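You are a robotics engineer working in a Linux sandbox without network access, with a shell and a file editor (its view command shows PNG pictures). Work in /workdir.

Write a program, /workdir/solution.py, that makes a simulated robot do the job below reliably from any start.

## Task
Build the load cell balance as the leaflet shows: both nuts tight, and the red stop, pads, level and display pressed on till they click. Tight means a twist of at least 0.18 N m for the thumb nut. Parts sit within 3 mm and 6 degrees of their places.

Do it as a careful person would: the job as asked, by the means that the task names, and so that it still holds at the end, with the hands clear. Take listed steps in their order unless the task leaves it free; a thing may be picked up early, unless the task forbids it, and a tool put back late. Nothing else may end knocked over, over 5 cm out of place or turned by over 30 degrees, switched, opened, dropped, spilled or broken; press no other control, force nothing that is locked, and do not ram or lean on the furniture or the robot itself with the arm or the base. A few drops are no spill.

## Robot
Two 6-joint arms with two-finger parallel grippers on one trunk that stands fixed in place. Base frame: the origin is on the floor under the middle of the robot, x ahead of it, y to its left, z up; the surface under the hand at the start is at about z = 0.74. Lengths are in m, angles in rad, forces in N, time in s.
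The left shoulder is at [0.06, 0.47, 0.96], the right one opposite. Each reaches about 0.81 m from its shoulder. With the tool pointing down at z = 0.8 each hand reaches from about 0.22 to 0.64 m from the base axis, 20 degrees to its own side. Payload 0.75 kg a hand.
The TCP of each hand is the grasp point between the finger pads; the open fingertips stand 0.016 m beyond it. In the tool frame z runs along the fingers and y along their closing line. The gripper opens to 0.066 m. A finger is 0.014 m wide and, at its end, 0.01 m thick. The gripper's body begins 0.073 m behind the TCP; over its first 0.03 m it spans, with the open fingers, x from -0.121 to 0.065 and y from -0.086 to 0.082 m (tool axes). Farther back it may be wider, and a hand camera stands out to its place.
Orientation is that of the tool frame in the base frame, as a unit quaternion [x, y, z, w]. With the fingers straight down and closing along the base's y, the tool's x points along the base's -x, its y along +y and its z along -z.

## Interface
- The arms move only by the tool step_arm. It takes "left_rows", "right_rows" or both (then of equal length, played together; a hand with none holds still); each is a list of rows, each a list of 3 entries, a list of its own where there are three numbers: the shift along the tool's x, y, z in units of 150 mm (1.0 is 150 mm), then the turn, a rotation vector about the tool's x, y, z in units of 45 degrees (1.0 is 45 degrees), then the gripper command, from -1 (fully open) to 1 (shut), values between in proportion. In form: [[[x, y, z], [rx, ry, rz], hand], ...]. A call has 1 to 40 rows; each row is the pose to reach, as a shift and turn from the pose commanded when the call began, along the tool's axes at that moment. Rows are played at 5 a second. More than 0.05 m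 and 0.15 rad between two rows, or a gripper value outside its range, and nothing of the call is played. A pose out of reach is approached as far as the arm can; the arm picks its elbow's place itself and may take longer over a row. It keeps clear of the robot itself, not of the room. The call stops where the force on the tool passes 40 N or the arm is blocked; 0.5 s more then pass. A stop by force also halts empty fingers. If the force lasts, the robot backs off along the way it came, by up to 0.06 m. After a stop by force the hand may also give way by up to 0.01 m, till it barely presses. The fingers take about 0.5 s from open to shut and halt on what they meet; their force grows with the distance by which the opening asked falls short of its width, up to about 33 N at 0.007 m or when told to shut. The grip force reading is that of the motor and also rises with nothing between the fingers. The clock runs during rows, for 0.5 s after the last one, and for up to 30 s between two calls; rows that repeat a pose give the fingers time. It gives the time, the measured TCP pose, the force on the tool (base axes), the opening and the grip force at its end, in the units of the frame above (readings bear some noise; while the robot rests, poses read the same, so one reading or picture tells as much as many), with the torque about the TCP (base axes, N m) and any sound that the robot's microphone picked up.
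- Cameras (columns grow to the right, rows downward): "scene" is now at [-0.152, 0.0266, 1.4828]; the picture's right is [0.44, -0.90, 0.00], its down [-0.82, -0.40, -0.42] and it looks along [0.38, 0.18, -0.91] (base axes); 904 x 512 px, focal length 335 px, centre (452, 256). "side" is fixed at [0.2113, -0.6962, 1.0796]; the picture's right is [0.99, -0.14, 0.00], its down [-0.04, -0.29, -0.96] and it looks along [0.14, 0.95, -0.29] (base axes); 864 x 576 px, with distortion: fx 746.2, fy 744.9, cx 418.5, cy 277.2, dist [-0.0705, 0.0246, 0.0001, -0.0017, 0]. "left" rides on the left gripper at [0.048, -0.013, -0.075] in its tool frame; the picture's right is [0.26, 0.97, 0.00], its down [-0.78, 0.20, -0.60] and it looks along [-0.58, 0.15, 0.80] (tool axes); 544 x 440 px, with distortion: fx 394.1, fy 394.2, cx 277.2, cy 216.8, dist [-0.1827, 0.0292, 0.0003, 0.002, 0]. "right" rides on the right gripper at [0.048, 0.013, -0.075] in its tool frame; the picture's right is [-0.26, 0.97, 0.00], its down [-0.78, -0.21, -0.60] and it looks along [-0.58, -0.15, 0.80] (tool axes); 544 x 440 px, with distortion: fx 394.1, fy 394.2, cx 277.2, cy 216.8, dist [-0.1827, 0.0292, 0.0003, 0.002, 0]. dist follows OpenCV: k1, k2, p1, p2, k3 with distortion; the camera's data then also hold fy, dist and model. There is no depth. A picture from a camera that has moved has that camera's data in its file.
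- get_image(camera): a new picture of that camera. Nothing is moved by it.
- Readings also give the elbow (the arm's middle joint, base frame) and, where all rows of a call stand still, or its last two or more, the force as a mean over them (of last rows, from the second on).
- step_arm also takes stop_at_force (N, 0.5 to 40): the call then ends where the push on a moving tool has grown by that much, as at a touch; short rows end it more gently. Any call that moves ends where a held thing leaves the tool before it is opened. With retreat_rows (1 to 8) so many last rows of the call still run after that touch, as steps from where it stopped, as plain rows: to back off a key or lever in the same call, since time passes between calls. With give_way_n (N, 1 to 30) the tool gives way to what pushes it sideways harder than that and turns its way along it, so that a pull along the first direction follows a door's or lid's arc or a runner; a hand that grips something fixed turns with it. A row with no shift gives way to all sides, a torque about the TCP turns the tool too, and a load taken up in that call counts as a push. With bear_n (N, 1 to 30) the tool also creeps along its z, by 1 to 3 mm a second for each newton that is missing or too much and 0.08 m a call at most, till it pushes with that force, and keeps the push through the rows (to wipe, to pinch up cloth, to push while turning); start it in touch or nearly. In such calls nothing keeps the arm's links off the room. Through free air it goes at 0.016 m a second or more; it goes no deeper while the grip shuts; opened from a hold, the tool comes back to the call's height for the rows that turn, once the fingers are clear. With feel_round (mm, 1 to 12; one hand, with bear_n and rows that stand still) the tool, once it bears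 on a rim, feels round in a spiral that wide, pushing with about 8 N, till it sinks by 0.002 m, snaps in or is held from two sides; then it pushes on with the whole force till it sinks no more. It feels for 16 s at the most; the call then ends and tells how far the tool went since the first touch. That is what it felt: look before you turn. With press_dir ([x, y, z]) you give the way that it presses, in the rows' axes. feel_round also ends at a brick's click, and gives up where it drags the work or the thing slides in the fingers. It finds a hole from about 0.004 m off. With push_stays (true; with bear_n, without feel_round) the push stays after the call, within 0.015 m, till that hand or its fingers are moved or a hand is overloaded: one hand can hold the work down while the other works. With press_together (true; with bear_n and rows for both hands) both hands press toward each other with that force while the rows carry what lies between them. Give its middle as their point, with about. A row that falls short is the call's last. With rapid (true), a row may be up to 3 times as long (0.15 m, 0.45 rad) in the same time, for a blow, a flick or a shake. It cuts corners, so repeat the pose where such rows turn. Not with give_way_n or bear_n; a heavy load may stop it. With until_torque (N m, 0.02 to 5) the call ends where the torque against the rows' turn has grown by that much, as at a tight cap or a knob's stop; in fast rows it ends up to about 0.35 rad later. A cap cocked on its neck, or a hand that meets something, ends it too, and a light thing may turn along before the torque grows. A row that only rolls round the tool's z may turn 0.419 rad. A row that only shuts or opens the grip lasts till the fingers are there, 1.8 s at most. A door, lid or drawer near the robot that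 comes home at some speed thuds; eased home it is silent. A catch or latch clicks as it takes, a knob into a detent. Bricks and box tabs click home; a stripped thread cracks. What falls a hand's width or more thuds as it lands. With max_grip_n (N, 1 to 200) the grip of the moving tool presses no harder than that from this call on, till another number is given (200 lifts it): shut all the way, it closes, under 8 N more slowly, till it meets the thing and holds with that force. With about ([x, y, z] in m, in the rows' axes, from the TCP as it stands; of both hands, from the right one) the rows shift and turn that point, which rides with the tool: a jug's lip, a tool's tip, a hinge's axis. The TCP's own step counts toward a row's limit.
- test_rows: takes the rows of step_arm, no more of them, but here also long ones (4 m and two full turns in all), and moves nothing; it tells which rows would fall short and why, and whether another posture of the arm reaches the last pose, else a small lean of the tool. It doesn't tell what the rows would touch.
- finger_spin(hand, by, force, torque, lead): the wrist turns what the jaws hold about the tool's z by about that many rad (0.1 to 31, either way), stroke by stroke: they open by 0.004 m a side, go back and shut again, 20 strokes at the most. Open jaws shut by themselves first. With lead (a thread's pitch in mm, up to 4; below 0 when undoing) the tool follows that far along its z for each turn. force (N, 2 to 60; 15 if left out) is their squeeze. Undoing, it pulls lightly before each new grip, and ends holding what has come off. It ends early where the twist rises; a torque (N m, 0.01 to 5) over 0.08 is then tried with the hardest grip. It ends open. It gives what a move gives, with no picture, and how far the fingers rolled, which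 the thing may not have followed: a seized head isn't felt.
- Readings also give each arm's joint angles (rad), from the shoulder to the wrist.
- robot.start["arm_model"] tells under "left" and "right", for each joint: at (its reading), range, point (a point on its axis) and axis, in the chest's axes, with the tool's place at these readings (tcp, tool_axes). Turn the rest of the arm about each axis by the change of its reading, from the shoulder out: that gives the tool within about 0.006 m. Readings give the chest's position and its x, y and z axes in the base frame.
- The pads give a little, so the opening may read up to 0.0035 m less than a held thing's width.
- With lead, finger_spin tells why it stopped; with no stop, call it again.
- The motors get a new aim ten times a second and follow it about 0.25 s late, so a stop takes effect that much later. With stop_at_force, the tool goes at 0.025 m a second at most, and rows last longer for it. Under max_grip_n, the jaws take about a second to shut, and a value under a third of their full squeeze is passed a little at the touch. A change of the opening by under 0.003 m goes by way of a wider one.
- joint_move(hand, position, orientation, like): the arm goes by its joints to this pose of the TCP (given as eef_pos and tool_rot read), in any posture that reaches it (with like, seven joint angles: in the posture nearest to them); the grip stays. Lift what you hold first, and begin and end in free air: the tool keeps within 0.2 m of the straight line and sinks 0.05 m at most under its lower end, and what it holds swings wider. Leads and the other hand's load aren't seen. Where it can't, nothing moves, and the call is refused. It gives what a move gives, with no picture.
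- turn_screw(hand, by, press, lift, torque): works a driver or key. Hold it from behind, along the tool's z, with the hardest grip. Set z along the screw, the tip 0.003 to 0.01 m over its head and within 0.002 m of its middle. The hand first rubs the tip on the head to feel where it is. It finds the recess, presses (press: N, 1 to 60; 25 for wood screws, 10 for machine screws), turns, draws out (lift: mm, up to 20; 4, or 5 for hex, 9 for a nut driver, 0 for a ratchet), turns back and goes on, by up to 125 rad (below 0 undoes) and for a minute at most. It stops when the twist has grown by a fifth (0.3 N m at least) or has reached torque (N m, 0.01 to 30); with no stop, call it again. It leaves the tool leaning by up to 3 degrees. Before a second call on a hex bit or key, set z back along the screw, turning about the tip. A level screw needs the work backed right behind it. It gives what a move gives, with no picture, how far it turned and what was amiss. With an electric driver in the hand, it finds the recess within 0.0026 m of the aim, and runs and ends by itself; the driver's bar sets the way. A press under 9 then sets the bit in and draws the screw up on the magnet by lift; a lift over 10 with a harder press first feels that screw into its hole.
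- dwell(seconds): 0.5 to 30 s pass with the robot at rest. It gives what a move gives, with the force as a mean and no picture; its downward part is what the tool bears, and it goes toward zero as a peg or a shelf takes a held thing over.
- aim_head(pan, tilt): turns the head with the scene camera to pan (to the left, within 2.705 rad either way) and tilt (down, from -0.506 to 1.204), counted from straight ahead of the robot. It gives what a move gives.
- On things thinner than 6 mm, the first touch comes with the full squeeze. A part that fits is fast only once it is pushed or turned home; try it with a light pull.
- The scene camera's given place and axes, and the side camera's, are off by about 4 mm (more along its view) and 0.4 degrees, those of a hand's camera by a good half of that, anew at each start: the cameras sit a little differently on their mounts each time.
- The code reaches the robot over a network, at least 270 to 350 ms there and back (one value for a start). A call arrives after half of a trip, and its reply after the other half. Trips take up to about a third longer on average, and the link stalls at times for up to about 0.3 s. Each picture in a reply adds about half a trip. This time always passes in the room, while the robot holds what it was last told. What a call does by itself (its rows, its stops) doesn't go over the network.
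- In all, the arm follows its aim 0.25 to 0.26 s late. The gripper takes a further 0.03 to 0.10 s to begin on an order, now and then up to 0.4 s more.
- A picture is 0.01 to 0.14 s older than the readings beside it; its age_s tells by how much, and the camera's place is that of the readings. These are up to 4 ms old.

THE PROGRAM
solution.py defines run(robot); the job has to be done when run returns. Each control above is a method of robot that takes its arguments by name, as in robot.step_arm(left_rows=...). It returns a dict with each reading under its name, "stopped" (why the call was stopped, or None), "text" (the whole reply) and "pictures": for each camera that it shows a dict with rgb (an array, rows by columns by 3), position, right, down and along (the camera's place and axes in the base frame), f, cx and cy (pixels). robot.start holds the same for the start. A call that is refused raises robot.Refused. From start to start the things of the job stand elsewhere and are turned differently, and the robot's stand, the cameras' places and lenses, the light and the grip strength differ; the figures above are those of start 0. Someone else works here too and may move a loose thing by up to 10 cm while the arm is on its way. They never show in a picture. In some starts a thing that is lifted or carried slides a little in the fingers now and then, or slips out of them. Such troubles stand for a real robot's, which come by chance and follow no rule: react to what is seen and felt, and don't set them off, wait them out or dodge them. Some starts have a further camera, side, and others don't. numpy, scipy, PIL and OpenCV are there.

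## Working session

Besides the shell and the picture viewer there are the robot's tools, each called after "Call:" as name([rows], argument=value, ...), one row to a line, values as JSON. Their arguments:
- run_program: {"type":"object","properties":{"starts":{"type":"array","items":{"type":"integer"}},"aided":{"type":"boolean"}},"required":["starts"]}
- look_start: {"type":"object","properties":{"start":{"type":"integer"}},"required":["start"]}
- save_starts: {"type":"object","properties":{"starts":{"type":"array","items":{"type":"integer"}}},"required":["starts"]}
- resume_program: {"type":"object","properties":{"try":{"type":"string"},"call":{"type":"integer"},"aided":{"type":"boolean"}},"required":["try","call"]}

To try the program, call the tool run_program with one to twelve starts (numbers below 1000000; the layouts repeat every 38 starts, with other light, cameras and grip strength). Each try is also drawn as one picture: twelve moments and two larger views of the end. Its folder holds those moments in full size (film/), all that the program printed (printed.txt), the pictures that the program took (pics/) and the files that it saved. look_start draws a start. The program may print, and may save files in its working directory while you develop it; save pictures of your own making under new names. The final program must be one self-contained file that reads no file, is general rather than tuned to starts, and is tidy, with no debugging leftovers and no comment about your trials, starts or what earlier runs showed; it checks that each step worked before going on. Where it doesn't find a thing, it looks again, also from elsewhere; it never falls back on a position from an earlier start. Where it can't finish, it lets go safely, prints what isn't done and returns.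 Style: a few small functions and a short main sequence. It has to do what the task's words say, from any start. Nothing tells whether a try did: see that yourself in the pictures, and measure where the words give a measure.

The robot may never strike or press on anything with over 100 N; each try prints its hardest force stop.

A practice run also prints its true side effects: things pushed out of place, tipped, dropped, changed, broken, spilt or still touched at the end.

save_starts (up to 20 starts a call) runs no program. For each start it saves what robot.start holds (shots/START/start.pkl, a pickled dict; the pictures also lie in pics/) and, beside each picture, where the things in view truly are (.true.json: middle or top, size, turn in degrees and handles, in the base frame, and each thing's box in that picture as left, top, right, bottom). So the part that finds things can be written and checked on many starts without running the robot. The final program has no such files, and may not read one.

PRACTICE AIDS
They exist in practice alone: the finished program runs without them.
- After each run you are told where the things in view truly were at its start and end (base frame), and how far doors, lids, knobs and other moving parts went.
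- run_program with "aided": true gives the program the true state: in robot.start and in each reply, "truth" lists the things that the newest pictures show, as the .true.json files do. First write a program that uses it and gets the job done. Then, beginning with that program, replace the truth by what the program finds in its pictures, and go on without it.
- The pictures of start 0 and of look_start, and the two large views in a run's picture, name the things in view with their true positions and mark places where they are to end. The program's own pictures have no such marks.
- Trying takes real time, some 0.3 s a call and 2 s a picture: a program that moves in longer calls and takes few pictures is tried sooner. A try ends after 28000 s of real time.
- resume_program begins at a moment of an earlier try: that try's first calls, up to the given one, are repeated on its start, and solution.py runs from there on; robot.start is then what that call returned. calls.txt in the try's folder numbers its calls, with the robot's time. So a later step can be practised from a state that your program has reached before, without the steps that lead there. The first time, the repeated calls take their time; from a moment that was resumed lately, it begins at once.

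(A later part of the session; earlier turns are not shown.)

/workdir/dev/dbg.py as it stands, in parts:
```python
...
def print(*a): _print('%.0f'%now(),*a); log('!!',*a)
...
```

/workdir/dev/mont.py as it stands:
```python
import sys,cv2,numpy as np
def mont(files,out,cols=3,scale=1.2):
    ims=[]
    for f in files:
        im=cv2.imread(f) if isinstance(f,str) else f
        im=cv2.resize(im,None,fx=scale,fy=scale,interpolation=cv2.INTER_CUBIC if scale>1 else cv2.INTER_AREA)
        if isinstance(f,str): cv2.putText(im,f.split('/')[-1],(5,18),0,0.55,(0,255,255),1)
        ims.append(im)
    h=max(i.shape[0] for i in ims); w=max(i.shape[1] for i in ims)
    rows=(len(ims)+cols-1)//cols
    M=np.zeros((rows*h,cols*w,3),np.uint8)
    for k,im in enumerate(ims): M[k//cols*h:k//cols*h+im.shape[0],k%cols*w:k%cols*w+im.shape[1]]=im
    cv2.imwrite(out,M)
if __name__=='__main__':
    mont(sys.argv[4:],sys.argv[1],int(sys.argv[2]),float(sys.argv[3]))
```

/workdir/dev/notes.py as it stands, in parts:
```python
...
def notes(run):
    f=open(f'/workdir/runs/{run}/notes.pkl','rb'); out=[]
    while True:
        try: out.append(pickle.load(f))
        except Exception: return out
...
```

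```bash
cd /workdir; cat src/h_hand.py src/i_job.py
```

```text
# ---------------------------------------------------------------- looking closely

LOOSE_SPREAD = [25, 25, 1.2, 0.003, 0.003, 0.3]
HELD_SPREADS = ([1.5, 0.7, 1.0, 0.02, 0.02, 0.02], 12), ([5, 1.5, 5, 0.08, 0.2, 0.05], 45)
BUILT_SPREAD = [1.3, 1.3, 0.6, 0.004, 0.004, 0.025]
NUT_SPREAD = [2, 2, 2, 0.002, 0.002, 0.002]


def holes_show(view, pose):
    """Above 0 where a load cell at this pose has its holes, below 0 where it has its stud and pins instead."""
    x, y = np.mgrid[-6:6.1:0.6, -6:6.1:0.6]
    score = 0
    for middle, radius in (-68, 2.5), (-53, 3.5), (-38, 2.5):
        uv = view.project(apply(pose, np.dstack([x + middle, y, np.full_like(x, 22.7)])))
        if sample(view.free, uv).min() > 0.5:
            spot = np.clip(np.hypot(x, y) - radius, -0.5, 0.5)
            score += np.nan_to_num(np.corrcoef(sample(view.image, uv).mean(2).ravel(), spot.ravel())[0, 1]) - 0.74
    return score


def sight(bench, arm, thing, roughly):
    """Corrects the pose of a loose part by a picture from the hand; tells whether it changed much."""
    view, kind = arm.look(), thing.kind
    turns = (-0.2, 0, 0.2) if roughly and kind.turns < 24 else (0,)
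    guises = [rz(2 * np.pi * k / kind.guises / kind.turns) for k in range(kind.guises if roughly else 1)]
    fit = max((view.fit(kind.shape, thing.pose @ guise, LOOSE_SPREAD, 60 if roughly else 15, turns) for guise in guises),
              key=lambda fit: quality(fit) + (1000 * holes_show(view, fit.pose) if kind is CELL else 0))
    note("sight", view, kind, fit, thing.pose)
    if fit.share < 0.55:
        bench.misses.append(thing)
        raise Trouble("the %s is not where it seemed to be" % kind.name)
    change = twist(inv(thing.pose) @ fit.pose)
    thing.pose = at(*fit.pose[:3, 3]) @ rz(yaw_of(fit.pose))
    return norm(change[:2]) > 10 or abs(change[5]) > 0.15


def see_held(view, thing, grasp):
    """Corrects how a part lies in the fingers, and marks what it covers."""
    tool, kind = grasp.arm.tool, thing.kind
    pose, pinch = tool @ inv(grasp.hold), tool @ at(*PINCH)
    tight, wide = (max((view.fit(kind.shape, pose @ rz(turn), spread, span, axes=pinch) for turn in {0, grasp.skew}), key=quality)
                   for spread, span in HELD_SPREADS)
    fit = wide if quality(wide) > 1.4 * quality(tight) else tight
    note("held" if fit is tight else "held wide", view, kind, fit, pose)
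    if fit.share < 0.4:
        raise Trouble("the %s is not to be seen in the fingers" % kind.name)
    thing.pose, grasp.hold, grasp.skew = fit.pose, inv(fit.pose) @ tool, 0
    for body in thing.bodies:
        view.hide(body)


def see_base(bench, arm, view):
    """Corrects the arm's errors by what shows of the base."""
    free = view.free.copy()
    for thing in bench.built.values():
        for body in thing.bodies:
            view.hide(body)
    fit = max((view.fit(plate_shape, bench.plate, [3, 3, 1.5, 0.005, 0.005, 0.02], span) for span in (0, 18)), key=quality)
    learnt = fit.hits > 15 and arm.learn(view, fit, bench.plate, PLATE_SPREAD)
    note("plate %s" % learnt, view, BASE, fit, bench.plate)
    view.free = free


def see_built(bench, view, name):
    """Corrects the pose of a part of the balance; tells whether it shows where it should."""
    thing, names = bench.built[name], list(bench.built)
    for later in names[names.index(name) + 1:]:
        for body in bench.built[later].bodies:
            view.hide(body)
    spread = NUT_SPREAD if thing.kind is NUT else BUILT_SPREAD
    fit = max((view.fit(thing.kind.shape, thing.pose, spread, span) for span in (0, 18)), key=quality)
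    note("built", view, thing.kind, fit, thing.pose)
    shows = fit.share > 0.5 and fit.hits > 14
    if shows:
        thing.pose = fit.pose
    return shows


# ---------------------------------------------------------------- handling parts

def approach(bench, thing, grasp):
    """Goes to a loose part by sight; tells whether it lies as the grasp expects."""
    arm, back = grasp.arm, 40 + 0.6 * np.ptp(thing.kind.corners[:, 0])
    call_up(bench, arm)
    arm.opening = OPEN
    travel(bench, arm, thing.pose @ grasp.hold @ at(0.4 * back - 18, 0, -back))
    if sight(bench, arm, thing, True):
        return False
    arm.opening = grasp.opening
    arm.move(thing.pose @ grasp.hold @ at(z=-26), 20)
    return not sight(bench, arm, thing, False)


def pick(bench, thing, grasp):
    arm, tool = grasp.arm, thing.pose @ grasp.hold
    arm.settle(tool @ at(z=-24), 2.5)
    arm.move(tool, 6, free=False)
    if (arm.tool - tool)[2, 3] > 5:
        raise Trouble("something is in the way beside the %s" % thing.kind.name)
    arm.settle(tool, 0.8 if thing.kind is NUT else 2)
    arm.grip(0)
    say("grip", arm.gap, grasp.width, twist(inv(tool) @ arm.tool)[:3])
    if not max(1, grasp.width - 4) < arm.gap < grasp.opening - 10 + 10 * abs(grasp.skew):
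        raise Trouble("the fingers missed the %s" % thing.kind.name)
    grasp.hold, arm.clicked = inv(thing.pose) @ arm.tool, False
    bench.held, bench.taken_from = (thing, grasp), thing.pose
    arm.move(at(z=22) @ arm.tool, 8)
    see_held(arm.look(), thing, grasp)


def open_up(bench):
    grasp = bench.held[1]
    if not grasp.arm.clicked:
        grasp.arm.relax(0.8)
    grasp.arm.grip(grasp.opening - 2)


def let_go(bench, rise=32):
    arm = bench.arm
    if arm.opening == 0:
        open_up(bench)
    bench.held = None
    arm.move(at(z=rise) @ arm.tool, 10)


def set_down(bench, spot):
    thing, grasp = bench.held
    arm = grasp.arm
    travel(bench, arm, at(z=20) @ spot @ grasp.hold)
    arm.move(at(z=-4) @ spot @ grasp.hold, 3, free=False)
    thing.pose = spot
    let_go(bench)


def line_up(bench, step, place, rise, offset=(0, 0)):
    """Brings the held part over its seat by sight; gives the tool's pose with the part seated."""
    thing, grasp = bench.held
    arm = grasp.arm
    view = arm.look()
    see_held(view, thing, grasp)
    see_base(bench, arm, view)
    if step.host != "base":
        see_built(bench, view, step.host)
    tool = at(*offset) @ bench.seat(step) @ place @ grasp.hold
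    if overlap(Room(bench, thing).known, apply(tool, hand_points(grasp.width))) > 1 or not arm.reaches(tool):
        raise Trouble("the %s has slid in the fingers" % step.kind.name)
    hover = at(z=step.depth + rise) @ tool
    if norm((hover - arm.tool)[:3, 3]) > 10:
        arm.move(at(z=2) @ hover, 8)
    arm.settle(hover, 0.7 if rise < 4 else 3)
    say("lined", twist(inv(at(z=step.depth + rise) @ tool) @ arm.tool)[:3], arm.q[2])
    return tool


def lower(arm, tool, step):
    """Lowers a part over what holds it and presses it home; tells whether it got there."""
    first, last = step.depth - 3, 1 if step.kind is NUT else -18 if step.clicks else -4
    for goal in np.linspace(first, last, int((first - last) / (3 if step.clicks else 5)) + 2):
        try:
            if goal == first:
                arm.creep(at(z=goal) @ tool, free=False)
            else:
                arm.move(at(z=goal) @ tool, 3, free=False)
        except Blocked:
            return step.clicks and arm.clicked
        *beside, height = (arm.tool - tool)[:3, 3]
        say("lower", goal, (arm.tool - tool)[:3, 3], arm.reply[arm.side + "_contact_force"], arm.clicked)
        if step.clicks and arm.clicked:
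            return True
        if height > max(goal + 6, 2.8) or norm(beside) > 3.5:
            return False
    if step.kind is NUT:
        return height < step.depth - 1.5 and norm(beside) < 2.2
    return not step.clicks and height < 2.8


def insert(bench, step, place):
    """Lines the held part up and lowers it, feeling round its seat if it does not go on."""
    arm = bench.arm
    line_up(bench, step, place, 10)
    for offset in (0, 0), (0, 0), (1.3, 0), (-1.3, 0), (0, 1.3), (0, -1.3):
        tool = line_up(bench, step, place, 3, offset)
        if lower(arm, tool, step):
            if step.kind is NUT:
                arm.roll(min(arm.q[5] + 1.5, 2.9), 0.2, until_torque=0.15)
            open_up(bench)
            if arm.clicked or not step.clicks:
                return
            arm.relax()
            arm.grip(0)
        arm.move(at(z=step.depth + 10) @ tool, 6)
    raise Trouble("the %s does not go on" % step.name)


def fit_on(bench, step, pose):
    """Sets the held part on its seat, turned as the pose has it; a nut also gets its first turn."""
    thing, grasp = bench.held
    arm, place = grasp.arm, inv(bench.seat(step)) @ pose
    travel(bench, arm, at(z=step.depth + 10) @ pose @ grasp.hold @ at(z=-30))
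    try:
        insert(bench, step, place)
        let_go(bench)
    finally:
        if not (bench.held and arm.gap > 1) and (arm.clicked or not step.clicks):
            thing.pose = bench.seat(step) @ place @ at(z=5 * (step.kind is NUT))
            bench.built[step.name] = thing
            bench.loose.remove(thing)
        bench.allow_for_sliding(0.5)


def confirm(bench, name):
    """Checks by sight that a part sits on its seat."""
    arm = bench.arm
    for side in None, 0, 70, -70:
        view = arm.look() if side is None else view_from(bench, arm, bench.built[name].pose[:3, 3], 60, side, 170)
        see_base(bench, arm, view)
        if see_built(bench, view, name):
            return
    del bench.built[name]
    raise Trouble("the %s is not to be seen on its seat" % name)


# ---------------------------------------------------------------- screwing

def regrip(bench, name, hold, angle):
    """Opens the fingers round a nut, rolls the wrist back to an angle and shuts them again by sight."""
    arm, nut = bench.arm, bench.built[name]
    arm.relax()
    arm.grip(42)
    arm.roll(angle, 0.41)
    if not see_built(bench, arm.look(), name):
        raise Trouble("the %s is not to be seen between the fingers" % name)
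    tool = at(*nut.pose[:3, 3]) @ hold
    tool = tool @ rz(angle - arm.solve(tool)[5])
    arm.settle(tool, 0.8)
    arm.relax()
    arm.grip(0)
    say("regrip", (arm.tool - tool)[:3, 3], nut.pose[:3, 3], arm.gap, true("thumb nut"), true("base"))
    if abs(arm.gap - 24.7) > 2:
        raise Trouble("the fingers missed the %s" % name)


def screw(bench, step):
    """Runs a nut down its stud stroke by stroke, then tightens it in short efforts."""
    nut = bench.built[step.name]
    room = Room(bench, nut)
    options = [(*room.best(grasp, NUT, nut.pose), grasp) for grasp in grasps([bench.arm], NUT)]
    _, pose, grasp = min(options, key=lambda option: option[0] + 100 * option[2].lean ** 2)
    arm, tool = grasp.arm, pose @ grasp.hold
    hold, middle = at(*-pose[:3, 3]) @ tool, arm.solve(tool)[5]
    reach = np.interp(abs(grasp.lean), [0.04, 0.09, 0.2], [2.6, 1.4, 0.9])
    say("screw", np.degrees(grasp.lean), middle, reach, arm.solve(tool))
    arm.opening = 42
    travel(bench, arm, at(z=12) @ tool)
    efforts = []
    for _ in range(int(30 / reach) + 6):
        snug = bool(efforts) and efforts[-1] > 0.1
        regrip(bench, step.name, hold, middle - (0.35 if snug else reach))
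        before = arm.tool
        if snug:
            twists = [arm.roll(middle + angle, 0.05) and (arm.command[5] - arm.q[5]) * WRIST_STIFFNESS for angle in (-0.1, 0.1, 0.3)]
            efforts.append(max(twists))
            say("effort", np.array(twists), arm.reply[arm.side + "_torque"], (arm.tool - before)[:3, 3], arm.gap)
            if sum(effort >= TIGHT for effort in efforts) > 2:
                break
        elif not arm.roll(middle + reach, 0.25, until_torque=0.11):
            efforts.append(0.11)
        say("stroke", arm.q[5], (arm.tool - before)[:3, 3], arm.reply[arm.side + "_torque"], arm.gap, efforts)
    else:
        raise Trouble("the %s does not get tight" % step.name)
    bench.held = nut, grasp
    let_go(bench)
    bench.allow_for_sliding(3)
    confirm(bench, step.name)
    say("screwed", nut.pose[:3, 3], true("thumb nut"), true("base"), true("load cell"))

# ---------------------------------------------------------------- the job

@dataclass
class Step:
    name: str
    kind: Kind
    host: str           # the part that it goes on
    place: np.ndarray   # its pose on that part
    depth: float        # how far above its seat it first touches
    clicks: bool = False


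TIGHT = 0.18   # N m
ACROSS = rz(-np.pi / 2)
STEPS = [Step("red stop", STOP, "base", at(*PEG), 6, True),
         Step("first spacer", SPACER, "base", at(*STUD) @ ACROSS, 41),
         Step("load cell", CELL, "base", at(*STUD, 11.6) @ ACROSS @ at(53), 30),
         Step("first nut", NUT, "base", at(*STUD, 34.3), 7.5),
         Step("second spacer", SPACER, "load cell", at(53, 0, 22.7), 28.5),
         Step("carrier", CARRIER, "load cell", at(53, 0, 34.3), 17),
         Step("second nut", NUT, "carrier", at(z=9), 7.5),
         *[Step("pad %d" % (k + 1), PAD, "carrier", peg, 7, True) for k, peg in enumerate(CARRIER_PEGS)],
         Step("level", LEVEL, "base", at(*RING), 5, True),
         Step("display", DISPLAY, "base", at(*BRACKETS) @ ACROSS, 4, True),
         Step("pan", PAN, "carrier", at(z=28), 3)]


def mount(bench, step, thorough):
    """Takes a part of the step's kind to its seat."""
    for count in range(9):
        plan, grasp = choose(bench, thorough and count < 5)
        say(step.name, plan.kind.name, grasp.arm.side, round(np.degrees(grasp.lean)), grasp.skew, plan.thing.pose[:2, 3].round())
        if approach(bench, plan.thing, grasp):
            pick(bench, plan.thing, grasp)
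            _, pose, seated = plan.onward(grasp)
            if pose is None:
                raise Trouble("the %s cannot be set as it is held" % plan.kind.name)
            if seated:
                return fit_on(bench, step, pose)
            say("staging", pose[:3, 3])
            set_down(bench, pose)
    raise Trouble("the %s cannot be brought to its seat" % step.kind.name)


def free_hand(bench):
    """Takes the working hand up from the work, and sets down what it still holds."""
    arm = bench.arm
    if arm is None or arm.parked:
        return
    if not (bench.held and arm.gap > 1):
        bench.held = None
        arm.grip(max(arm.opening, arm.gap + 12))
    arm.move(at(z=35) @ arm.tool, 8, free=False)
    if bench.held:
        thing, grasp = bench.held
        room = Room(bench, thing)
        spots = [room.best(grasp, thing.kind, spot) for spot in room.free_spots(thing.kind, bench.plate[:2, 3])]
        _, spot = min(spots, key=lambda option: option[0], default=(0, None))
        set_down(bench, bench.taken_from if spot is None else spot)


def do(bench, step, attempt):
    if step.name not in bench.built:
        if attempt or bench.plate is None:
            bench.survey(0.2 + 0.15 * (attempt // 2) * (-1) ** attempt, step.kind)
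        for arm in bench.arms:
            if not arm.calibrated:
                calibrate(bench, arm)
        mount(bench, step, attempt < 2)
    confirm(bench, step.name)
    if step.kind is NUT:
        screw(bench, step)


def insist(bench, step):
    """Does a step, beginning anew after each trouble; tells whether it is done."""
    for attempt in range(7):
        try:
            if attempt:
                free_hand(bench)
            do(bench, step, attempt)
            return True
        except Trouble as trouble:
            print("%s: %s" % (step.name, trouble))
    return False


def withdraw(bench):
    for _ in range(3):
        try:
            free_hand(bench)
            for arm in bench.arms:
                park(bench, arm)
            return
        except Trouble as trouble:
            print("withdrawing: %s" % trouble)


def run(robot):
    bench = Bench(robot)
    for arm in bench.arms:
        arm.rest()
    left = [step.name for step in itertools.dropwhile(lambda step: insist(bench, step), STEPS)]
    withdraw(bench)
    print("Not done: " + ", ".join(left) if left else "The balance is built.")
```

```bash
cd /workdir; cat dev/dbg.py dev/build.sh dev/notes.py dev/relerr.py dev/ed.py; ls dev runs | head -120
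```

```text
# ---- development helpers
import pickle, os, time as _t
np.set_printoptions(precision=2,suppress=True,linewidth=200)
cv2.setNumThreads(1)
LOGF=[None]; NOTES=[]; KINDS={k.name:k for k in (STOP,SPACER,CELL,NUT,CARRIER,PAD,LEVEL,DISPLAY,PAN,BASE)}; B=[None]
_print=print
def log(*a):
    if LOGF[0] is None: LOGF[0]=open('log.txt','w')
    _print(*a,file=LOGF[0],flush=True)
def now(): return max(a.reply['time'] for a in B[0].arms)
def print(*a): _print('%.0f'%now(),*a); log('!!',*a)
def say(tag,*a): log(' ',tag,*[np.round(x,2) if isinstance(x,(np.ndarray,float)) else x for x in a])
def note(tag,view,kind,fit,prior):
    d=twist(inv(prior)@fit.pose); log('  [%d] %s %.2f %d'%(len(NOTES),tag,fit.share,fit.hits),d[:3].round(1),(d[3:]*1000).round())
    pickle.dump(dict(tag=tag,kind=kind.name,fit=fit.pose,prior=prior,share=fit.share,hits=fit.hits,pose=view.pose,focal=view.focal,centre=view.centre,dist=view.dist,tools=[a.tool for a in B[0].arms],truth=TRUTH.get('now'),
        jpg=cv2.imencode('.jpg',view.image.round().astype(np.uint8),[cv2.IMWRITE_JPEG_QUALITY,97,cv2.IMWRITE_JPEG_SAMPLING_FACTOR,cv2.IMWRITE_JPEG_SAMPLING_FACTOR_444])[1],free=cv2.imencode('.png',view.free.astype(np.uint8))[1]),open('notes.pkl','ab')); NOTES.append(tag)
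def extra(r): return [l for l in r['text'].split('\n') if not l.startswith(('left_','right_','chest','head','time','left joints','right joints'))]
def truth(robot,name,cam='scene',src=None):
    th=src if src is not None else robot.get_image(camera=cam)['truth']
    return [t for t in th if name in t['name']]
def keep(b,name):
    d=dict(arms=[{k:v for k,v in a.__dict__.items() if k not in('robot','reply','logged')} for a in b.arms],plate=b.plate,clutter=b.clutter,loose=[(t.kind.name,t.pose) for t in b.loose],built={k:(t.kind.name,t.pose) for k,t in b.built.items()})
    pickle.dump(d,open('%s.pkl'%name,'wb')); log('kept',name,'t=%.1f'%now(),'cpu %.0f'%_t.process_time())
FROM=None; TRUTH={}
import sys as _s
def hook(robot):
    get=robot.get_image
    def get_image(**k):
        r=get(**k); TRUTH['now']=r.get('truth') or []; return r
    robot.get_image=get_image
def true(name):
    c=B[0].arm.tool[:3,3]/1000; T=sorted([t for t in TRUTH.get('now',[]) if name in t['name']],key=lambda t:norm(np.array(t['centre'])-c))
    return '(%s %s)'%(' '.join('%.1f'%(1000*x) for x in T[0]['centre']),T[0]['yaw']) if T else ''
_read=Arm.read
def _rd(a,reply):
    _read(a,reply); s=a.side
    if reply.get('stopped'): log('   stopped:',reply['stopped'][:90])
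    if 'heard' in reply['text']: log('   ',[l for l in reply['text'].split('\n') if 'heard' in l])
    a.logged=reply
Arm.read=_rd
def _wrap(name):
    f=getattr(Arm,name)
    def g(a,*x,**k):
        out=f(a,*x,**k); r=a.reply; s=a.side; fr=_s._getframe(1); who=[]
        while fr and len(who)<4: who.append(fr.f_code.co_name); fr=fr.f_back
        pickle.dump(dict(side=s,t=r['time'],who=who,command=a.command,q=a.q,angles=r[s+'_joint angles'],force=r[s+'_contact_force'],torque=r[s+'_torque'],gap=a.gap,lag=a.lag.copy(),grip=r[s+'_finger_force']),open('moves.pkl','ab')); return out
    setattr(Arm,name,g)
_wrap('play'); _wrap('roll')
_init=Bench.__init__
def _new(b,robot):
    B[0]=b; hook(robot)
    if FROM is None or robot.start['time']<1: return _init(b,robot)
    d=pickle.load(open('/workdir/runs/'+FROM+'.pkl','rb')); b.robot=robot; b.arms=[]; b.held=None; b.misses=[]; b.arm=None
    for s in d['arms']:
        a=Arm.__new__(Arm); a.calibrated=True; a.parked=a.clicked=False; a.__dict__.update(s); a.robot=robot; a.read(robot.start); a.rest=(lambda a=a: a.__dict__.pop('rest')); b.arms.append(a); b.arm=b.arm if a.parked else a
    b.plate,b.clutter=d['plate'],d['clutter']; b.loose=[Thing(KINDS[k],p) for k,p in d['loose']]; b.built={n:Thing(KINDS[k],p) for n,(k,p) in d['built'].items()}
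    if b.clutter.shape!=MAP_SHAPE: b.clutter=np.full(MAP_SHAPE,TABLE,np.float32)
Bench.__init__=_new
_insist=insist; UNTIL=None
def insist(b,step):
    if step.name in b.built: return True
    ok=_insist(b,step); keep(b,step.name); return ok and step.name!=UNTIL
#!/bin/bash
# usage: build.sh [python lines to append]; build.sh final
cd /workdir; cat src/[a-z]_*.py > /tmp/all.py
if [ "$1" = final ]; then grep -vE '^\s*(say|note)\(' /tmp/all.py > solution.py; else (cat /tmp/all.py dev/dbg.py; echo "$1") > solution.py; fi
(cat /tmp/all.py; echo 'def say(*a): pass'; echo 'def note(*a): pass') > dev/sol.py; python3 -c "import ast;ast.parse(open('solution.py').read())"; wc -l solution.py
from viz import *
K={k.name:k for k in (STOP,SPACER,CELL,NUT,CARRIER,PAD,LEVEL,DISPLAY,PAN,BASE)}
def notes(run):
    f=open(f'/workdir/runs/{run}/notes.pkl','rb'); out=[]
    while True:
        try: out.append(pickle.load(f))
        except Exception: return out
def view(d):
    return vof(dict(d,image=cv2.imdecode(d['jpg'],1),free=cv2.imdecode(d['free'],0)))
def pic(d,label='',crop=300,scale=1.4):
    v=view(d); k=K[d['kind']]; u=v.project(apply(d['fit'],k.corners.mean(0)))
    im=draw(v,[(k.shape,d['fit'])],scale=2,crop=(u,crop) if crop else None)
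    im=cv2.resize(im,None,fx=scale/2,fy=scale/2,interpolation=cv2.INTER_AREA)
    cv2.putText(im,'%s %s %.2f %d'%(label,d['tag'],d['share'],d['hits']),(4,14),0,0.45,(0,255,255),1,cv2.LINE_AA); return im
if __name__=='__main__':
    ims=[]; crop=int(sys.argv[1])
    for a in sys.argv[2:]:
        run,ids=a.split(':'); r,s=run.split('/'); N=notes('%03d_start%s'%(int(r),s))
        ims+=[pic(N[int(i)],run+':'+i,crop,420/crop if crop else 0.8) for i in ids.split(',')]
    cols=min(len(ims),3 if len(ims)<=9 else 4)
    while len(ims)%cols: ims.append(ims[0]*0)
    cv2.imwrite('/tmp/n.png',np.vstack([np.hstack(ims[i:i+cols]) for i in range(0,len(ims),cols)]))
# believed less true place of the held part relative to the base, at each look over the seat
from notes import *
import glob,os
np.set_printoptions(precision=1,suppress=True,linewidth=200)
NM={'red stop':('overload',6),'spacer':('spacer',6),'load cell':('load cell',25.5),'thumb nut':('thumb',7),'carrier':('carrier',8),'pad':('pan pad',9.5),'level':('level',8),'display':('display',11),'pan':('round pan',13)}
for run in sys.argv[2:]:
  for d in sorted(glob.glob('/workdir/runs/%s*'%run)):
    N=notes(os.path.basename(d)); out={}
    for i,n in enumerate(N[:-1]):
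        if n['tag'].startswith('held') and N[i+1]['tag'].startswith('plate') and n['truth'] and sys.argv[1] in n['kind']:
            p=N[i+1]; name,h=NM[n['kind']]
            base=[t for t in n['truth'] if 'base' in t['name']]; T=[t for t in n['truth'] if name in t['name']]
            if not base or not T: continue
            c=apply(n['fit'],(0,0,h)); t=min(T,key=lambda t:norm(np.array(t['centre'])*1000-c))
            bt=at(*np.array(base[0]['centre'][:2])*1000,754)@rz(np.radians(base[0]['yaw']+90))
            camb=n['pose']; cama=p['pose']
            c=apply(cama@inv(camb),c)
            e=apply(inv(p['prior']),c)-apply(inv(bt),np.array(t['centre'])*1000)
            tool=min(n['tools'],key=lambda T:norm(T[:3,3]-c))
            out.setdefault(n['kind'],[]).append('%d:%s l%d t%s'%(i,e,np.degrees(np.arccos(-tool[2,2])),t['tilt']))
    for k,v in out.items(): print(os.path.basename(d),k,' '.join(v[1:7]))
def sub(f,a,b):
    f='/workdir/src/'+f if '/' not in f else f
    s=open(f).read(); assert s.count(a)==1,(f,s.count(a),a); open(f,'w').write(s.replace(a,b))
def cut(f,a,b,new):
    """replace from the start of a up to the start of b (None: the end)"""
    f='/workdir/src/'+f if '/' not in f else f
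    s=open(f).read(); i=s.index(a); j=len(s) if b is None else s.index(b,i+1); open(f,'w').write(s[:i]+new+s[j:])
dev:
aid.py
an1.py
an2.py
an3.py
ba.py
ba14.pkl
ba_base.py
ba_fing.py
ba_parts.py
ba_plate.pkl
ba_plate.py
build.sh
cal_off.py
cam.py
col.py
dbg.py
e1.py
e2.py
e3.py
e4.py
ed.py
fit0.py
guise2.py
guise3.py
guise_off.py
kin0.py
lags.py
lib0.py
mont.py
mv.py
mv2.py
mv3.py
mv4.py
mv5.py
mv6.py
mv7.py
mv8.py
mv9.py
notes.py
nut_off.py
parts8.pkl
peg_off.py
plan_dbg.py
plan_dbg2.py
plan_off.py
py
relerr.py
sol.py
sur_off.py
truth.py
viz.py
x1.py
x2.py
x3.py
x4.py
x5.py

runs:
003_start6
004_start6
005_start0
006_start14
007_start0
008_start0
009_start0
009_start5
010_start0
010_start5
011_start0
011_start5
012_start0
013_start0
014_start0
015_start0
016_start0
016_start26
017_start0
017_start1
017_start22
017_start27
018_start0
018_start1
018_start26
018_start27
018_start3
018_start30
019_start0
019_start1
019_start27
019_start3
019_start30
019_start46
019_start48
019_start51
019_start52
019_start59
019_start60
019_start64
020_start59
021_start0
022_start0
023_start0
023_start48
023_start64
024_start0
024_start48
025_start0
025_start1
025_start27
025_start3
025_start30
025_start46
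025_start48
025_start51
025_start52
025_start59
025_start64
```

```bash
cd /workdir; ls start0 start0/pics runs/025_start0 runs/025_start0/film; for s in 0 27 3; do echo == $s; awk '/kept display/{f=1} f' runs/025_start$s/log.txt | head -50 | cut -c1-170; done
```

```text
runs/025_start0:
calls.txt
carrier.pkl
display.pkl
film
film.png
first nut.pkl
first spacer.pkl
level.pkl
load cell.pkl
log.txt
moves.pkl
notes.pkl
pad 1.pkl
pad 2.pkl
pad 3.pkl
pad 4.pkl
pan.pkl
pics
printed.txt
red stop.pkl
second nut.pkl
second spacer.pkl
solution.py

runs/025_start0/film:
00_0s.png
01_46s.png
02_102s.png
03_207s.png
04_328s.png
05_508s.png
06_736s.png
07_908s.png
08_1118s.png
09_1404s.png
10_1539s.png
11_1617s.png

start0:
pics

start0/pics:
000_left.json
000_left.png
000_right.json
000_right.png
000_scene.json
000_scene.png
000_side.json
000_side.png
== 0
kept display t=1382.5 cpu 110
  pan pan right 0 0 [ 534. -167.]
  [196] sight 1.00 104 [-10.7  -2.2  -1. ] [-0. -0. -0.]
  pan pan right 0 0 [ 523. -169.]
  [197] sight 1.00 116 [-0.2  0.  -0.3] [-0. -0. -0.]
  [198] sight 0.98 57 [ 0.4  0.  -0.1] [-0. -1.  0.]
  grip 2.2 2 [-2.09 -1.34 -0.88]
  [199] held 0.52 11 [-1.1 -0.4 -2.6] [14. 27. -6.]
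  [200] held 0.27 6 [ 0.3  0.6 -0.6] [ 1. 12.  5.]
!! pan: the pan is not to be seen in the fingers
  found pan 0.96 [375. -77. 740.] 0
  pan pan left 0 0 [375. -77.]
  [201] sight 0.90 102 [-10.3  -3.9   0.4] [-1. -1.  0.]
  pan pan left 0 0 [365. -81.]
  [202] sight 0.93 105 [0.1 0.2 0.1] [-0. -1.  0.]
  [203] sight 0.96 43 [-0.3 -0.6 -0.1] [-0. -0. -0.]
  grip 3.9 2 [-0.03 -0.56  1.2 ]
  [204] held 0.53 10 [-0.6  1.1 -3.9] [20. 44.  5.]
  [205] held 0.53 10 [ 0.1  0.2 -0.2] [6. 2. 0.]
  [206] plate True 0.91 30 [-0.1 -0.3  0.3] [-0.  0.  0.]
  [207] built 1.00 12 [-0.3  0.1 -0. ] [-0. -0. -0.]
  lined [ 0.55 -0.72 -1.56] 1.44
  [208] held 0.55 11 [0.1 0.3 0. ] [ 4. -2.  1.]
  [209] plate True 0.97 33 [0.  0.3 0.4] [-0.  0.  0.]
  [210] built 1.00 12 [-0.  0. -0.] [-0.  0.  0.]
  lined [-0.07 -0.81 -0.62] 1.44
  lower 0.0 [-1.01 -0.37 -0.92] [1.1, -1.5, 1.5] False
  lower -4.0 [-0.97 -0.21 -3.64] [-0.4, -2.1, 2.6] False
  [211] plate True 0.94 31 [-0.2  0.   0.2] [-0.  0.  1.]
  [212] built 0.15 9 [ 0. -0.  0.] [-0. -0.  0.]
  [213] plate True 0.98 62 [0.3 0.7 0.3] [ 0. -1. -0.]
  [214] built 0.22 14 [-1.7  0.9 -0.2] [-1. -1.  0.]
  [215] plate True 1.00 34 [ 0.3 -0.2  0.1] [-0.  0. -2.]
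  [216] built 0.42 22 [ 1.7  1.2 -0.4] [-1.  1.  0.]
  [217] plate True 1.00 65 [-0.1 -0.2  0.4] [-1. -0. -1.]
  [218] built 0.25 13 [-3.   0.7 -0.4] [-1. -1.  0.]
!! pan: the pan is not to be seen on its seat
  found pan 0.48 [480. 109. 740.] 0
  pan pan left 0 0 [480. 109.]
  [219] sight 0.12 12 [34.9 -4.8  0. ] [ 0.  0. -0.]
!! pan: the pan is not where it seemed to be
  found pan 0.5 [ 426. -500.  740.] 0
  pan pan right 0 0 [ 426. -500.]
  [220] sight 0.56 30 [-1.5 41.2 -0.5] [0. 1. 0.]
  pan pan right 0 0 [ 424. -459.]
  [221] sight 0.50 36 [ 2.6 -1.3 -0.5] [ 1.  0. -0.]
!! pan: the pan is not where it seemed to be
  found pan 0.44 [444. 568. 740.] 0
  pan pan left 0 0 [444. 568.]
  [222] sight 0.17 15 [-15.2  18.4  -0.1] [ 0.  0. -0.]
== 27
kept display t=1299.4 cpu 106
  pan pan right 25 0 [552. -77.]
  [173] sight 1.00 120 [-7.6 -1.7 -0.9] [-1. -0. -0.]
  [174] sight 1.00 58 [-0.5 -0.2 -0.3] [-1. -1. -0.]
  grip 4.3 2 [ 0.27 -1.31  1.34]
  [175] held wide 0.77 24 [-3.3 -6.4 -1.6] [-82.  63. -50.]
  [176] held wide 0.85 28 [ 2.1  4.2 -1.5] [19.  1. 30.]
  [177] plate True 0.93 38 [-0.2 -0.1 -0.1] [-0. -0. -2.]
  [178] built 0.00 0 [-0.  0. -0.] [ 0.  0. -0.]
  lined [3.34 0.02 2.99] 0.69
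  [179] held 0.79 26 [ 0.1  0.3 -0.1] [-2. -0.  3.]
  [180] plate True 0.96 44 [ 0.4  0.4 -0.4] [-0. -1.  1.]
  [181] built 1.00 13 [-0.6 -0.1 -0.1] [-0. -0.  4.]
  lined [ 1.12 -1.36  0.46] 0.69
  lower 0.0 [ 3.65 -0.32  2.51] [9.8, 19.9, -3.8] False
  [182] held 0.76 25 [ 0.  -0.  -0.1] [-1.  0.  0.]
  [183] plate True 0.96 48 [-0.2  0.4 -0.3] [-0. -1.  0.]
  [184] built 0.89 8 [ 0.  0. -0.] [-0.  0.  3.]
  lined [0.67 0.29 1.2 ] 0.7
  lower 0.0 [ 0.54  0.38 -1.37] [-0.3, -0.6, -0.3] False
  lower -4.0 [ 3.1  -1.25 -4.66] [11.4, 21.1, -4.6] False
  [185] plate True 1.00 34 [-0.   0.4  0.1] [ 0.  0. -1.]
  [186] built 0.06 3 [-0.4  0.1 -0.1] [-0. -0.  0.]
  [187] plate True 1.00 86 [-0.1 -0.4  0.5] [-1. -0.  3.]
  [188] built 0.11 3 [ 0.1 -0.1  0.1] [-0. -0.  0.]
  [189] plate False 0.69 72 [-3.1 -1.3  1.3] [-3. -5.  4.]
  [190] built 0.56 15 [-1.4 -0.2 -0.7] [ 0. -2.  0.]
kept pan t=1391.0 cpu 112
!! The balance is built.
== 3
kept display t=2143.0 cpu 146
  pan pan right 0 0 [ 543. -269.]
  [246] sight 1.00 107 [-9.7  2.3 -0.9] [ 0. -1. -0.]
  pan pan right 0 0 [ 533. -267.]
  [247] sight 1.00 114 [-0.1 -0.3 -0.2] [ 0. -1.  0.]
  [248] sight 1.00 49 [0.1 0.3 0.2] [-0. -0.  0.]
  grip 2.3 2 [ 0.19 -0.17  0.96]
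  [249] held wide 0.74 20 [ 6.9 10.6 -5.9] [ 61. -29.  74.]
  [250] held 0.69 20 [ 0.   0.2 -0.3] [4. 3. 1.]
  [251] plate True 1.00 38 [ 0.9 -0.2  0.4] [ 0.  0. -1.]
  [252] built 1.00 14 [-0.2 -0.4  0. ] [ 0. -0.  4.]
  lined [-0.04  2.62 -0.2 ] 0.87
  [253] held 0.66 19 [ 0.   0.1 -0. ] [ 1. -0.  0.]
  [254] plate True 1.00 36 [ 0.1 -0.   0.4] [0. 0. 1.]
  [255] built 1.00 10 [-0.2 -0.3  0. ] [0. 0. 5.]
  lined [ 0.67  0.11 -0.06] 0.88
  lower 0.0 [-0.46 -0.56 -2.03] [-3.0, -5.7, 0.8] False
  lower -4.0 [-0.68 -0.08 -2.54] [7.8, 16.6, -2.9] False
  [256] plate True 1.00 39 [ 0.1 -0.2  0.3] [ 0.  0. -2.]
  [257] built 0.14 8 [-0.1  0.1 -0. ] [ 0.  0. -0.]
  [258] plate True 0.97 60 [-0.2  0.2 -0.2] [0. 0. 2.]
  [259] built 0.07 4 [-2.8 -0.4 -0.1] [ 0. -1.  0.]
  [260] plate True 0.92 48 [-0.1 -0.   0. ] [0. 0. 0.]
  [261] built 0.09 4 [ 0.2 -0.   0. ] [ 0.  0. -0.]
  [262] plate True 0.89 31 [0.2 0.  0.1] [ 1.  0. -1.]
  [263] built 0.05 2 [-0.3 -0.1 -0. ] [ 0. -0.  0.]
!! pan: the pan is not to be seen on its seat
  found pan 0.53 [546. -62. 740.] 0
  pan pan right 2 0 [546. -62.]
  [264] sight 0.10 10 [ 22.5 -37.1  -0. ] [ 0. -0. -0.]
!! pan: the pan is not where it seemed to be
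  found pan 0.42 [501. 430. 740.] 0
  pan pan left 0 0 [501. 430.]
  [265] sight 0.11 12 [22.7 24.   0. ] [-0. -0. -0.]
!! pan: the pan is not where it seemed to be
  found pan 0.56 [ 744. -425.  740.] 0
  pan pan right 5 0 [ 744. -425.]
  [266] sight 0.12 13 [54.6 -7.6  0.1] [ 0.  0. -0.]
!! pan: the pan is not where it seemed to be
  found pan 0.37 [ 510. -188.  740.] 0
  pan pan right 0 0 [ 510. -188.]
  [267] sight 0.08 6 [-16.4 -38.8  -0.1] [-0.  0. -0.]
!! pan: the pan is not where it seemed to be
  found pan 0.38 [546.  13. 740.] 0
  pan pan left 5 0 [546.  13.]
  [268] sight 0.11 11 [45.4  0.9  0.1] [-0. -0.  0.]
!! pan: the pan is not where it seemed to be
  found pan 0.54 [570.  91. 740.] 0
  pan pan left 5 0 [570.  91.]
  [269] sight 0.07 6 [ 9.3 23.5  0. ] [ 0.  0. -0.]
```

View /workdir/start0/pics/000_scene.png

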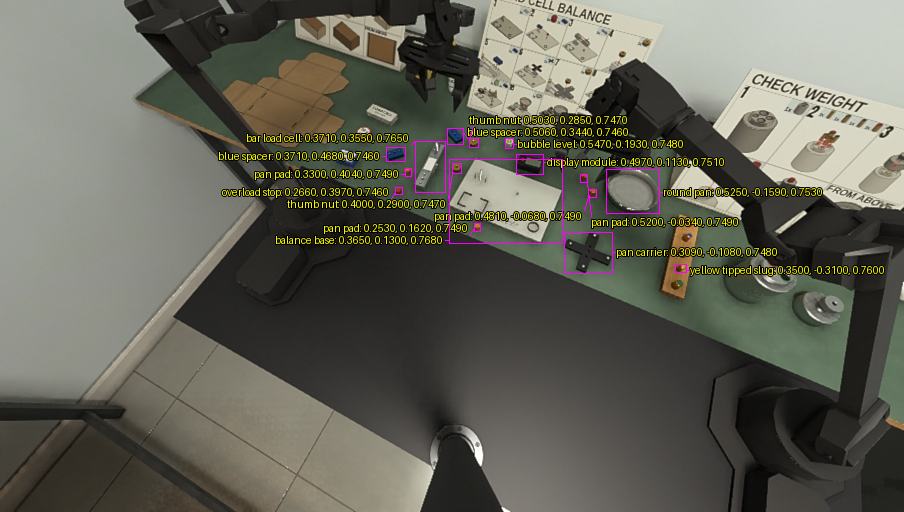

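```bash
cd /workdir; cat dev/viz.py; dev/py dev/notes.py 0 25/0:202,203,205,212,214,216 25/3:250,257,259
```

```text
import sys; sys.path.insert(0,'/workdir/dev')
from sol import *
from mont import mont
import pickle, json
np.set_printoptions(precision=3,suppress=True,linewidth=220)
def load(path):
    d=json.load(open(path.replace('.png','.json'))); d['rgb']=cv2.imread(path)[:,:,::-1].copy(); return d
def draw(v,items=(),scale=2,gamma=0.8,mask=True,crop=None,text=None):
    im=(255*(v.image[:,:,::-1]/255)**gamma)
    if mask: im=im*(1-0.25*(1-v.free[...,None]))+(1-v.free[...,None])*np.array([50,0,0])
    im=cv2.resize(np.clip(im,0,255).astype(np.uint8),None,fx=scale,fy=scale,interpolation=cv2.INTER_CUBIC)
    cols=[(255,0,255),(0,255,255),(255,255,0),(0,0,255)]
    for k,(shape,pose) in enumerate(items):
        _,uv,n,c,ok=v.outline(shape,inv(v.pose)@pose)
        for u,o in zip(uv,ok):
            if abs(u).max()<2000 and (o or not mask): cv2.circle(im,tuple(np.round(((u+.5)*scale-.5)*16).astype(int)),18,cols[k%4],-1,cv2.LINE_AA,4)
    if crop is not None:
        u,w=crop; u=np.array(u)*scale; x0,y0=np.clip((u-w*scale/2).astype(int),0,np.array(im.shape[1::-1])-w*scale); im=im[y0:y0+w*scale,x0:x0+w*scale].copy()
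    if text: cv2.putText(im,text,(4,16),0,0.5,(0,255,255),1,cv2.LINE_AA)
    return im
def vof(d):
    v=View.__new__(View); v.image=d['image'].astype(np.float32); v.free=d['free'].astype(np.float32); v.focal,v.centre,v.dist,v.pose=d['focal'],d['centre'],d['dist'],d['pose']; return v
def logof(n):
    import glob; return pickle.load(open(glob.glob('/workdir/runs/%03d_*/log.pkl'%n)[0],'rb'))
```

View /tmp/n.png

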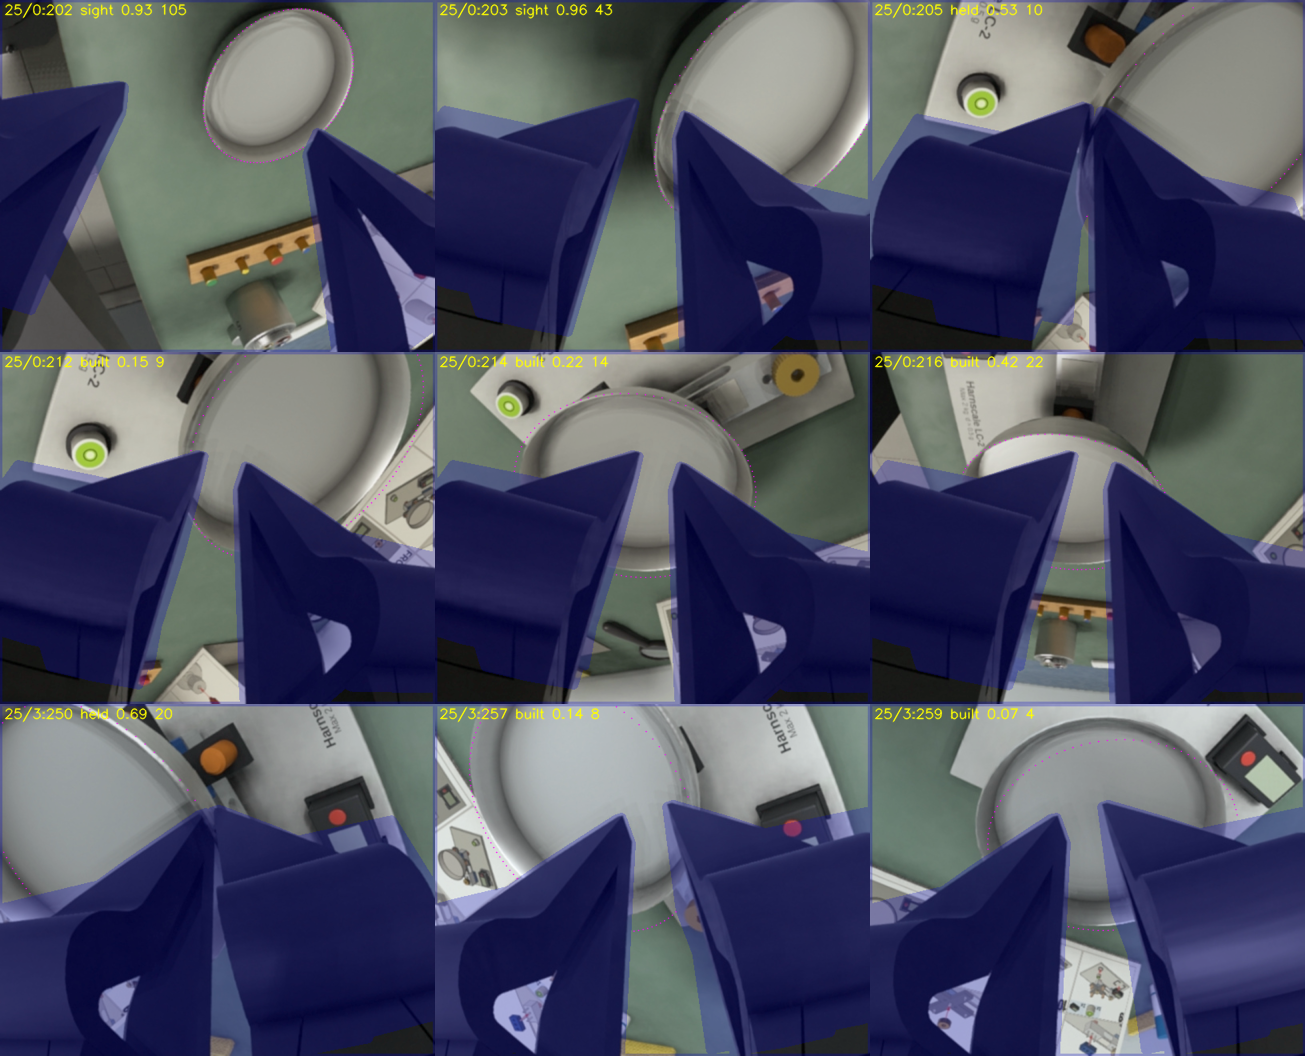

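```bash
cd /workdir; dev/py dev/relerr.py pan 025 | cut -c1-220; cat > /tmp/t.py <<'E'
from notes import *
N=notes('025_start0'); print([t for t in N[212]['truth'] if 'pan' in t['name']][:3])
for s in (0,1,27,3,30,46,48,51,52,59,64):
    N=notes('025_start%d'%s); 
    for i,n in enumerate(N):
        if n['kind']=='pan' and n['tag']=='built':
            T=[t for t in n['truth'] if 'round pan' in t['name']]; C=[t for t in n['truth'] if 'carrier' in t['name']]
            print(s,i,T[0]['centre'],T[0]['tilt'],C and C[0]['centre']); break
E
cp /tmp/t.py dev/t.py; dev/py dev/t.py; ls pics | head -30
```

```text
025_start0 pan 208:[  0.4   2.6 -10.2] l24 t9
025_start1 pan 194:[  0.1   1.3 -12. ] l22 t8
025_start27 pan 179:[  0.4  -1.7 -11.6] l36 t9 182:[  0.1  -1.5 -11.2] l37 t9
025_start3 pan 253:[  4.3   4.6 -14. ] l22 t9
025_start30 pan 184:[ -1.    0.2 -13.2] l22 t8
025_start46 pan 220:[ -0.   -9.6 -10.6] l23 t10
025_start48 pan 195:[  0.4   0.3 -12.3] l22 t8
025_start51 pan 190:[-0.5  1.7 -0.5] l21 t0
025_start52 pan 199:[  0.2  -0.2 -11.8] l23 t8
025_start59 pan 227:[ 1.3  2.1 -9.9] l23 t10
025_start64 pan 257:[ -0.6   2.9 -11.6] l23 t8
[{'name': 'pan carrier', 'centre': [0.387, 0.107, 0.808], 'size': [0.11, 0.11, 0.016], 'yaw': -89.0, 'tilt': 0, 'foot_top_z': [0.8, 0.816]}, {'name': 'round pan', 'centre': [0.386, 0.105, 0.835], 'size': [0.132, 0.129, 0.026], 'yaw': -113.0, 'tilt': 0, 'foot_top_z': [0.822, 0.848]}, {'name': 'pan pad', 'centre': [0.341, 0.106, 0.818], 'size': [0.014, 0.014, 0.019], 'yaw': -134.0, 'tilt': 0, 'foot_top_z': [0.809, 0.828]}]
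0 212 [0.386, 0.105, 0.835] 0 [0.387, 0.107, 0.808]
1 198 [0.438, 0.005, 0.835] 0 [0.438, 0.007, 0.808]
27 186 [0.441, 0.158, 0.837] 2 [0.438, 0.156, 0.808]
3 257 [0.435, -0.052, 0.837] 5 [0.439, -0.043, 0.808]
30 188 [0.486, 0.058, 0.835] 0 [0.485, 0.058, 0.808]
46 224 [0.389, 0.065, 0.837] 4 [0.388, 0.057, 0.808]
48 199 [0.384, -0.091, 0.835] 0 [0.383, -0.091, 0.808]
51 194 [0.438, 0.104, 0.835] 0 [0.437, 0.106, 0.808]
52 203 [0.383, 0.009, 0.835] 0 [0.384, 0.009, 0.808]
59 231 [0.487, -0.049, 0.837] 2 [0.487, -0.046, 0.808]
64 261 [0.489, 0.0, 0.837] 3 [0.49, 0.008, 0.808]
```

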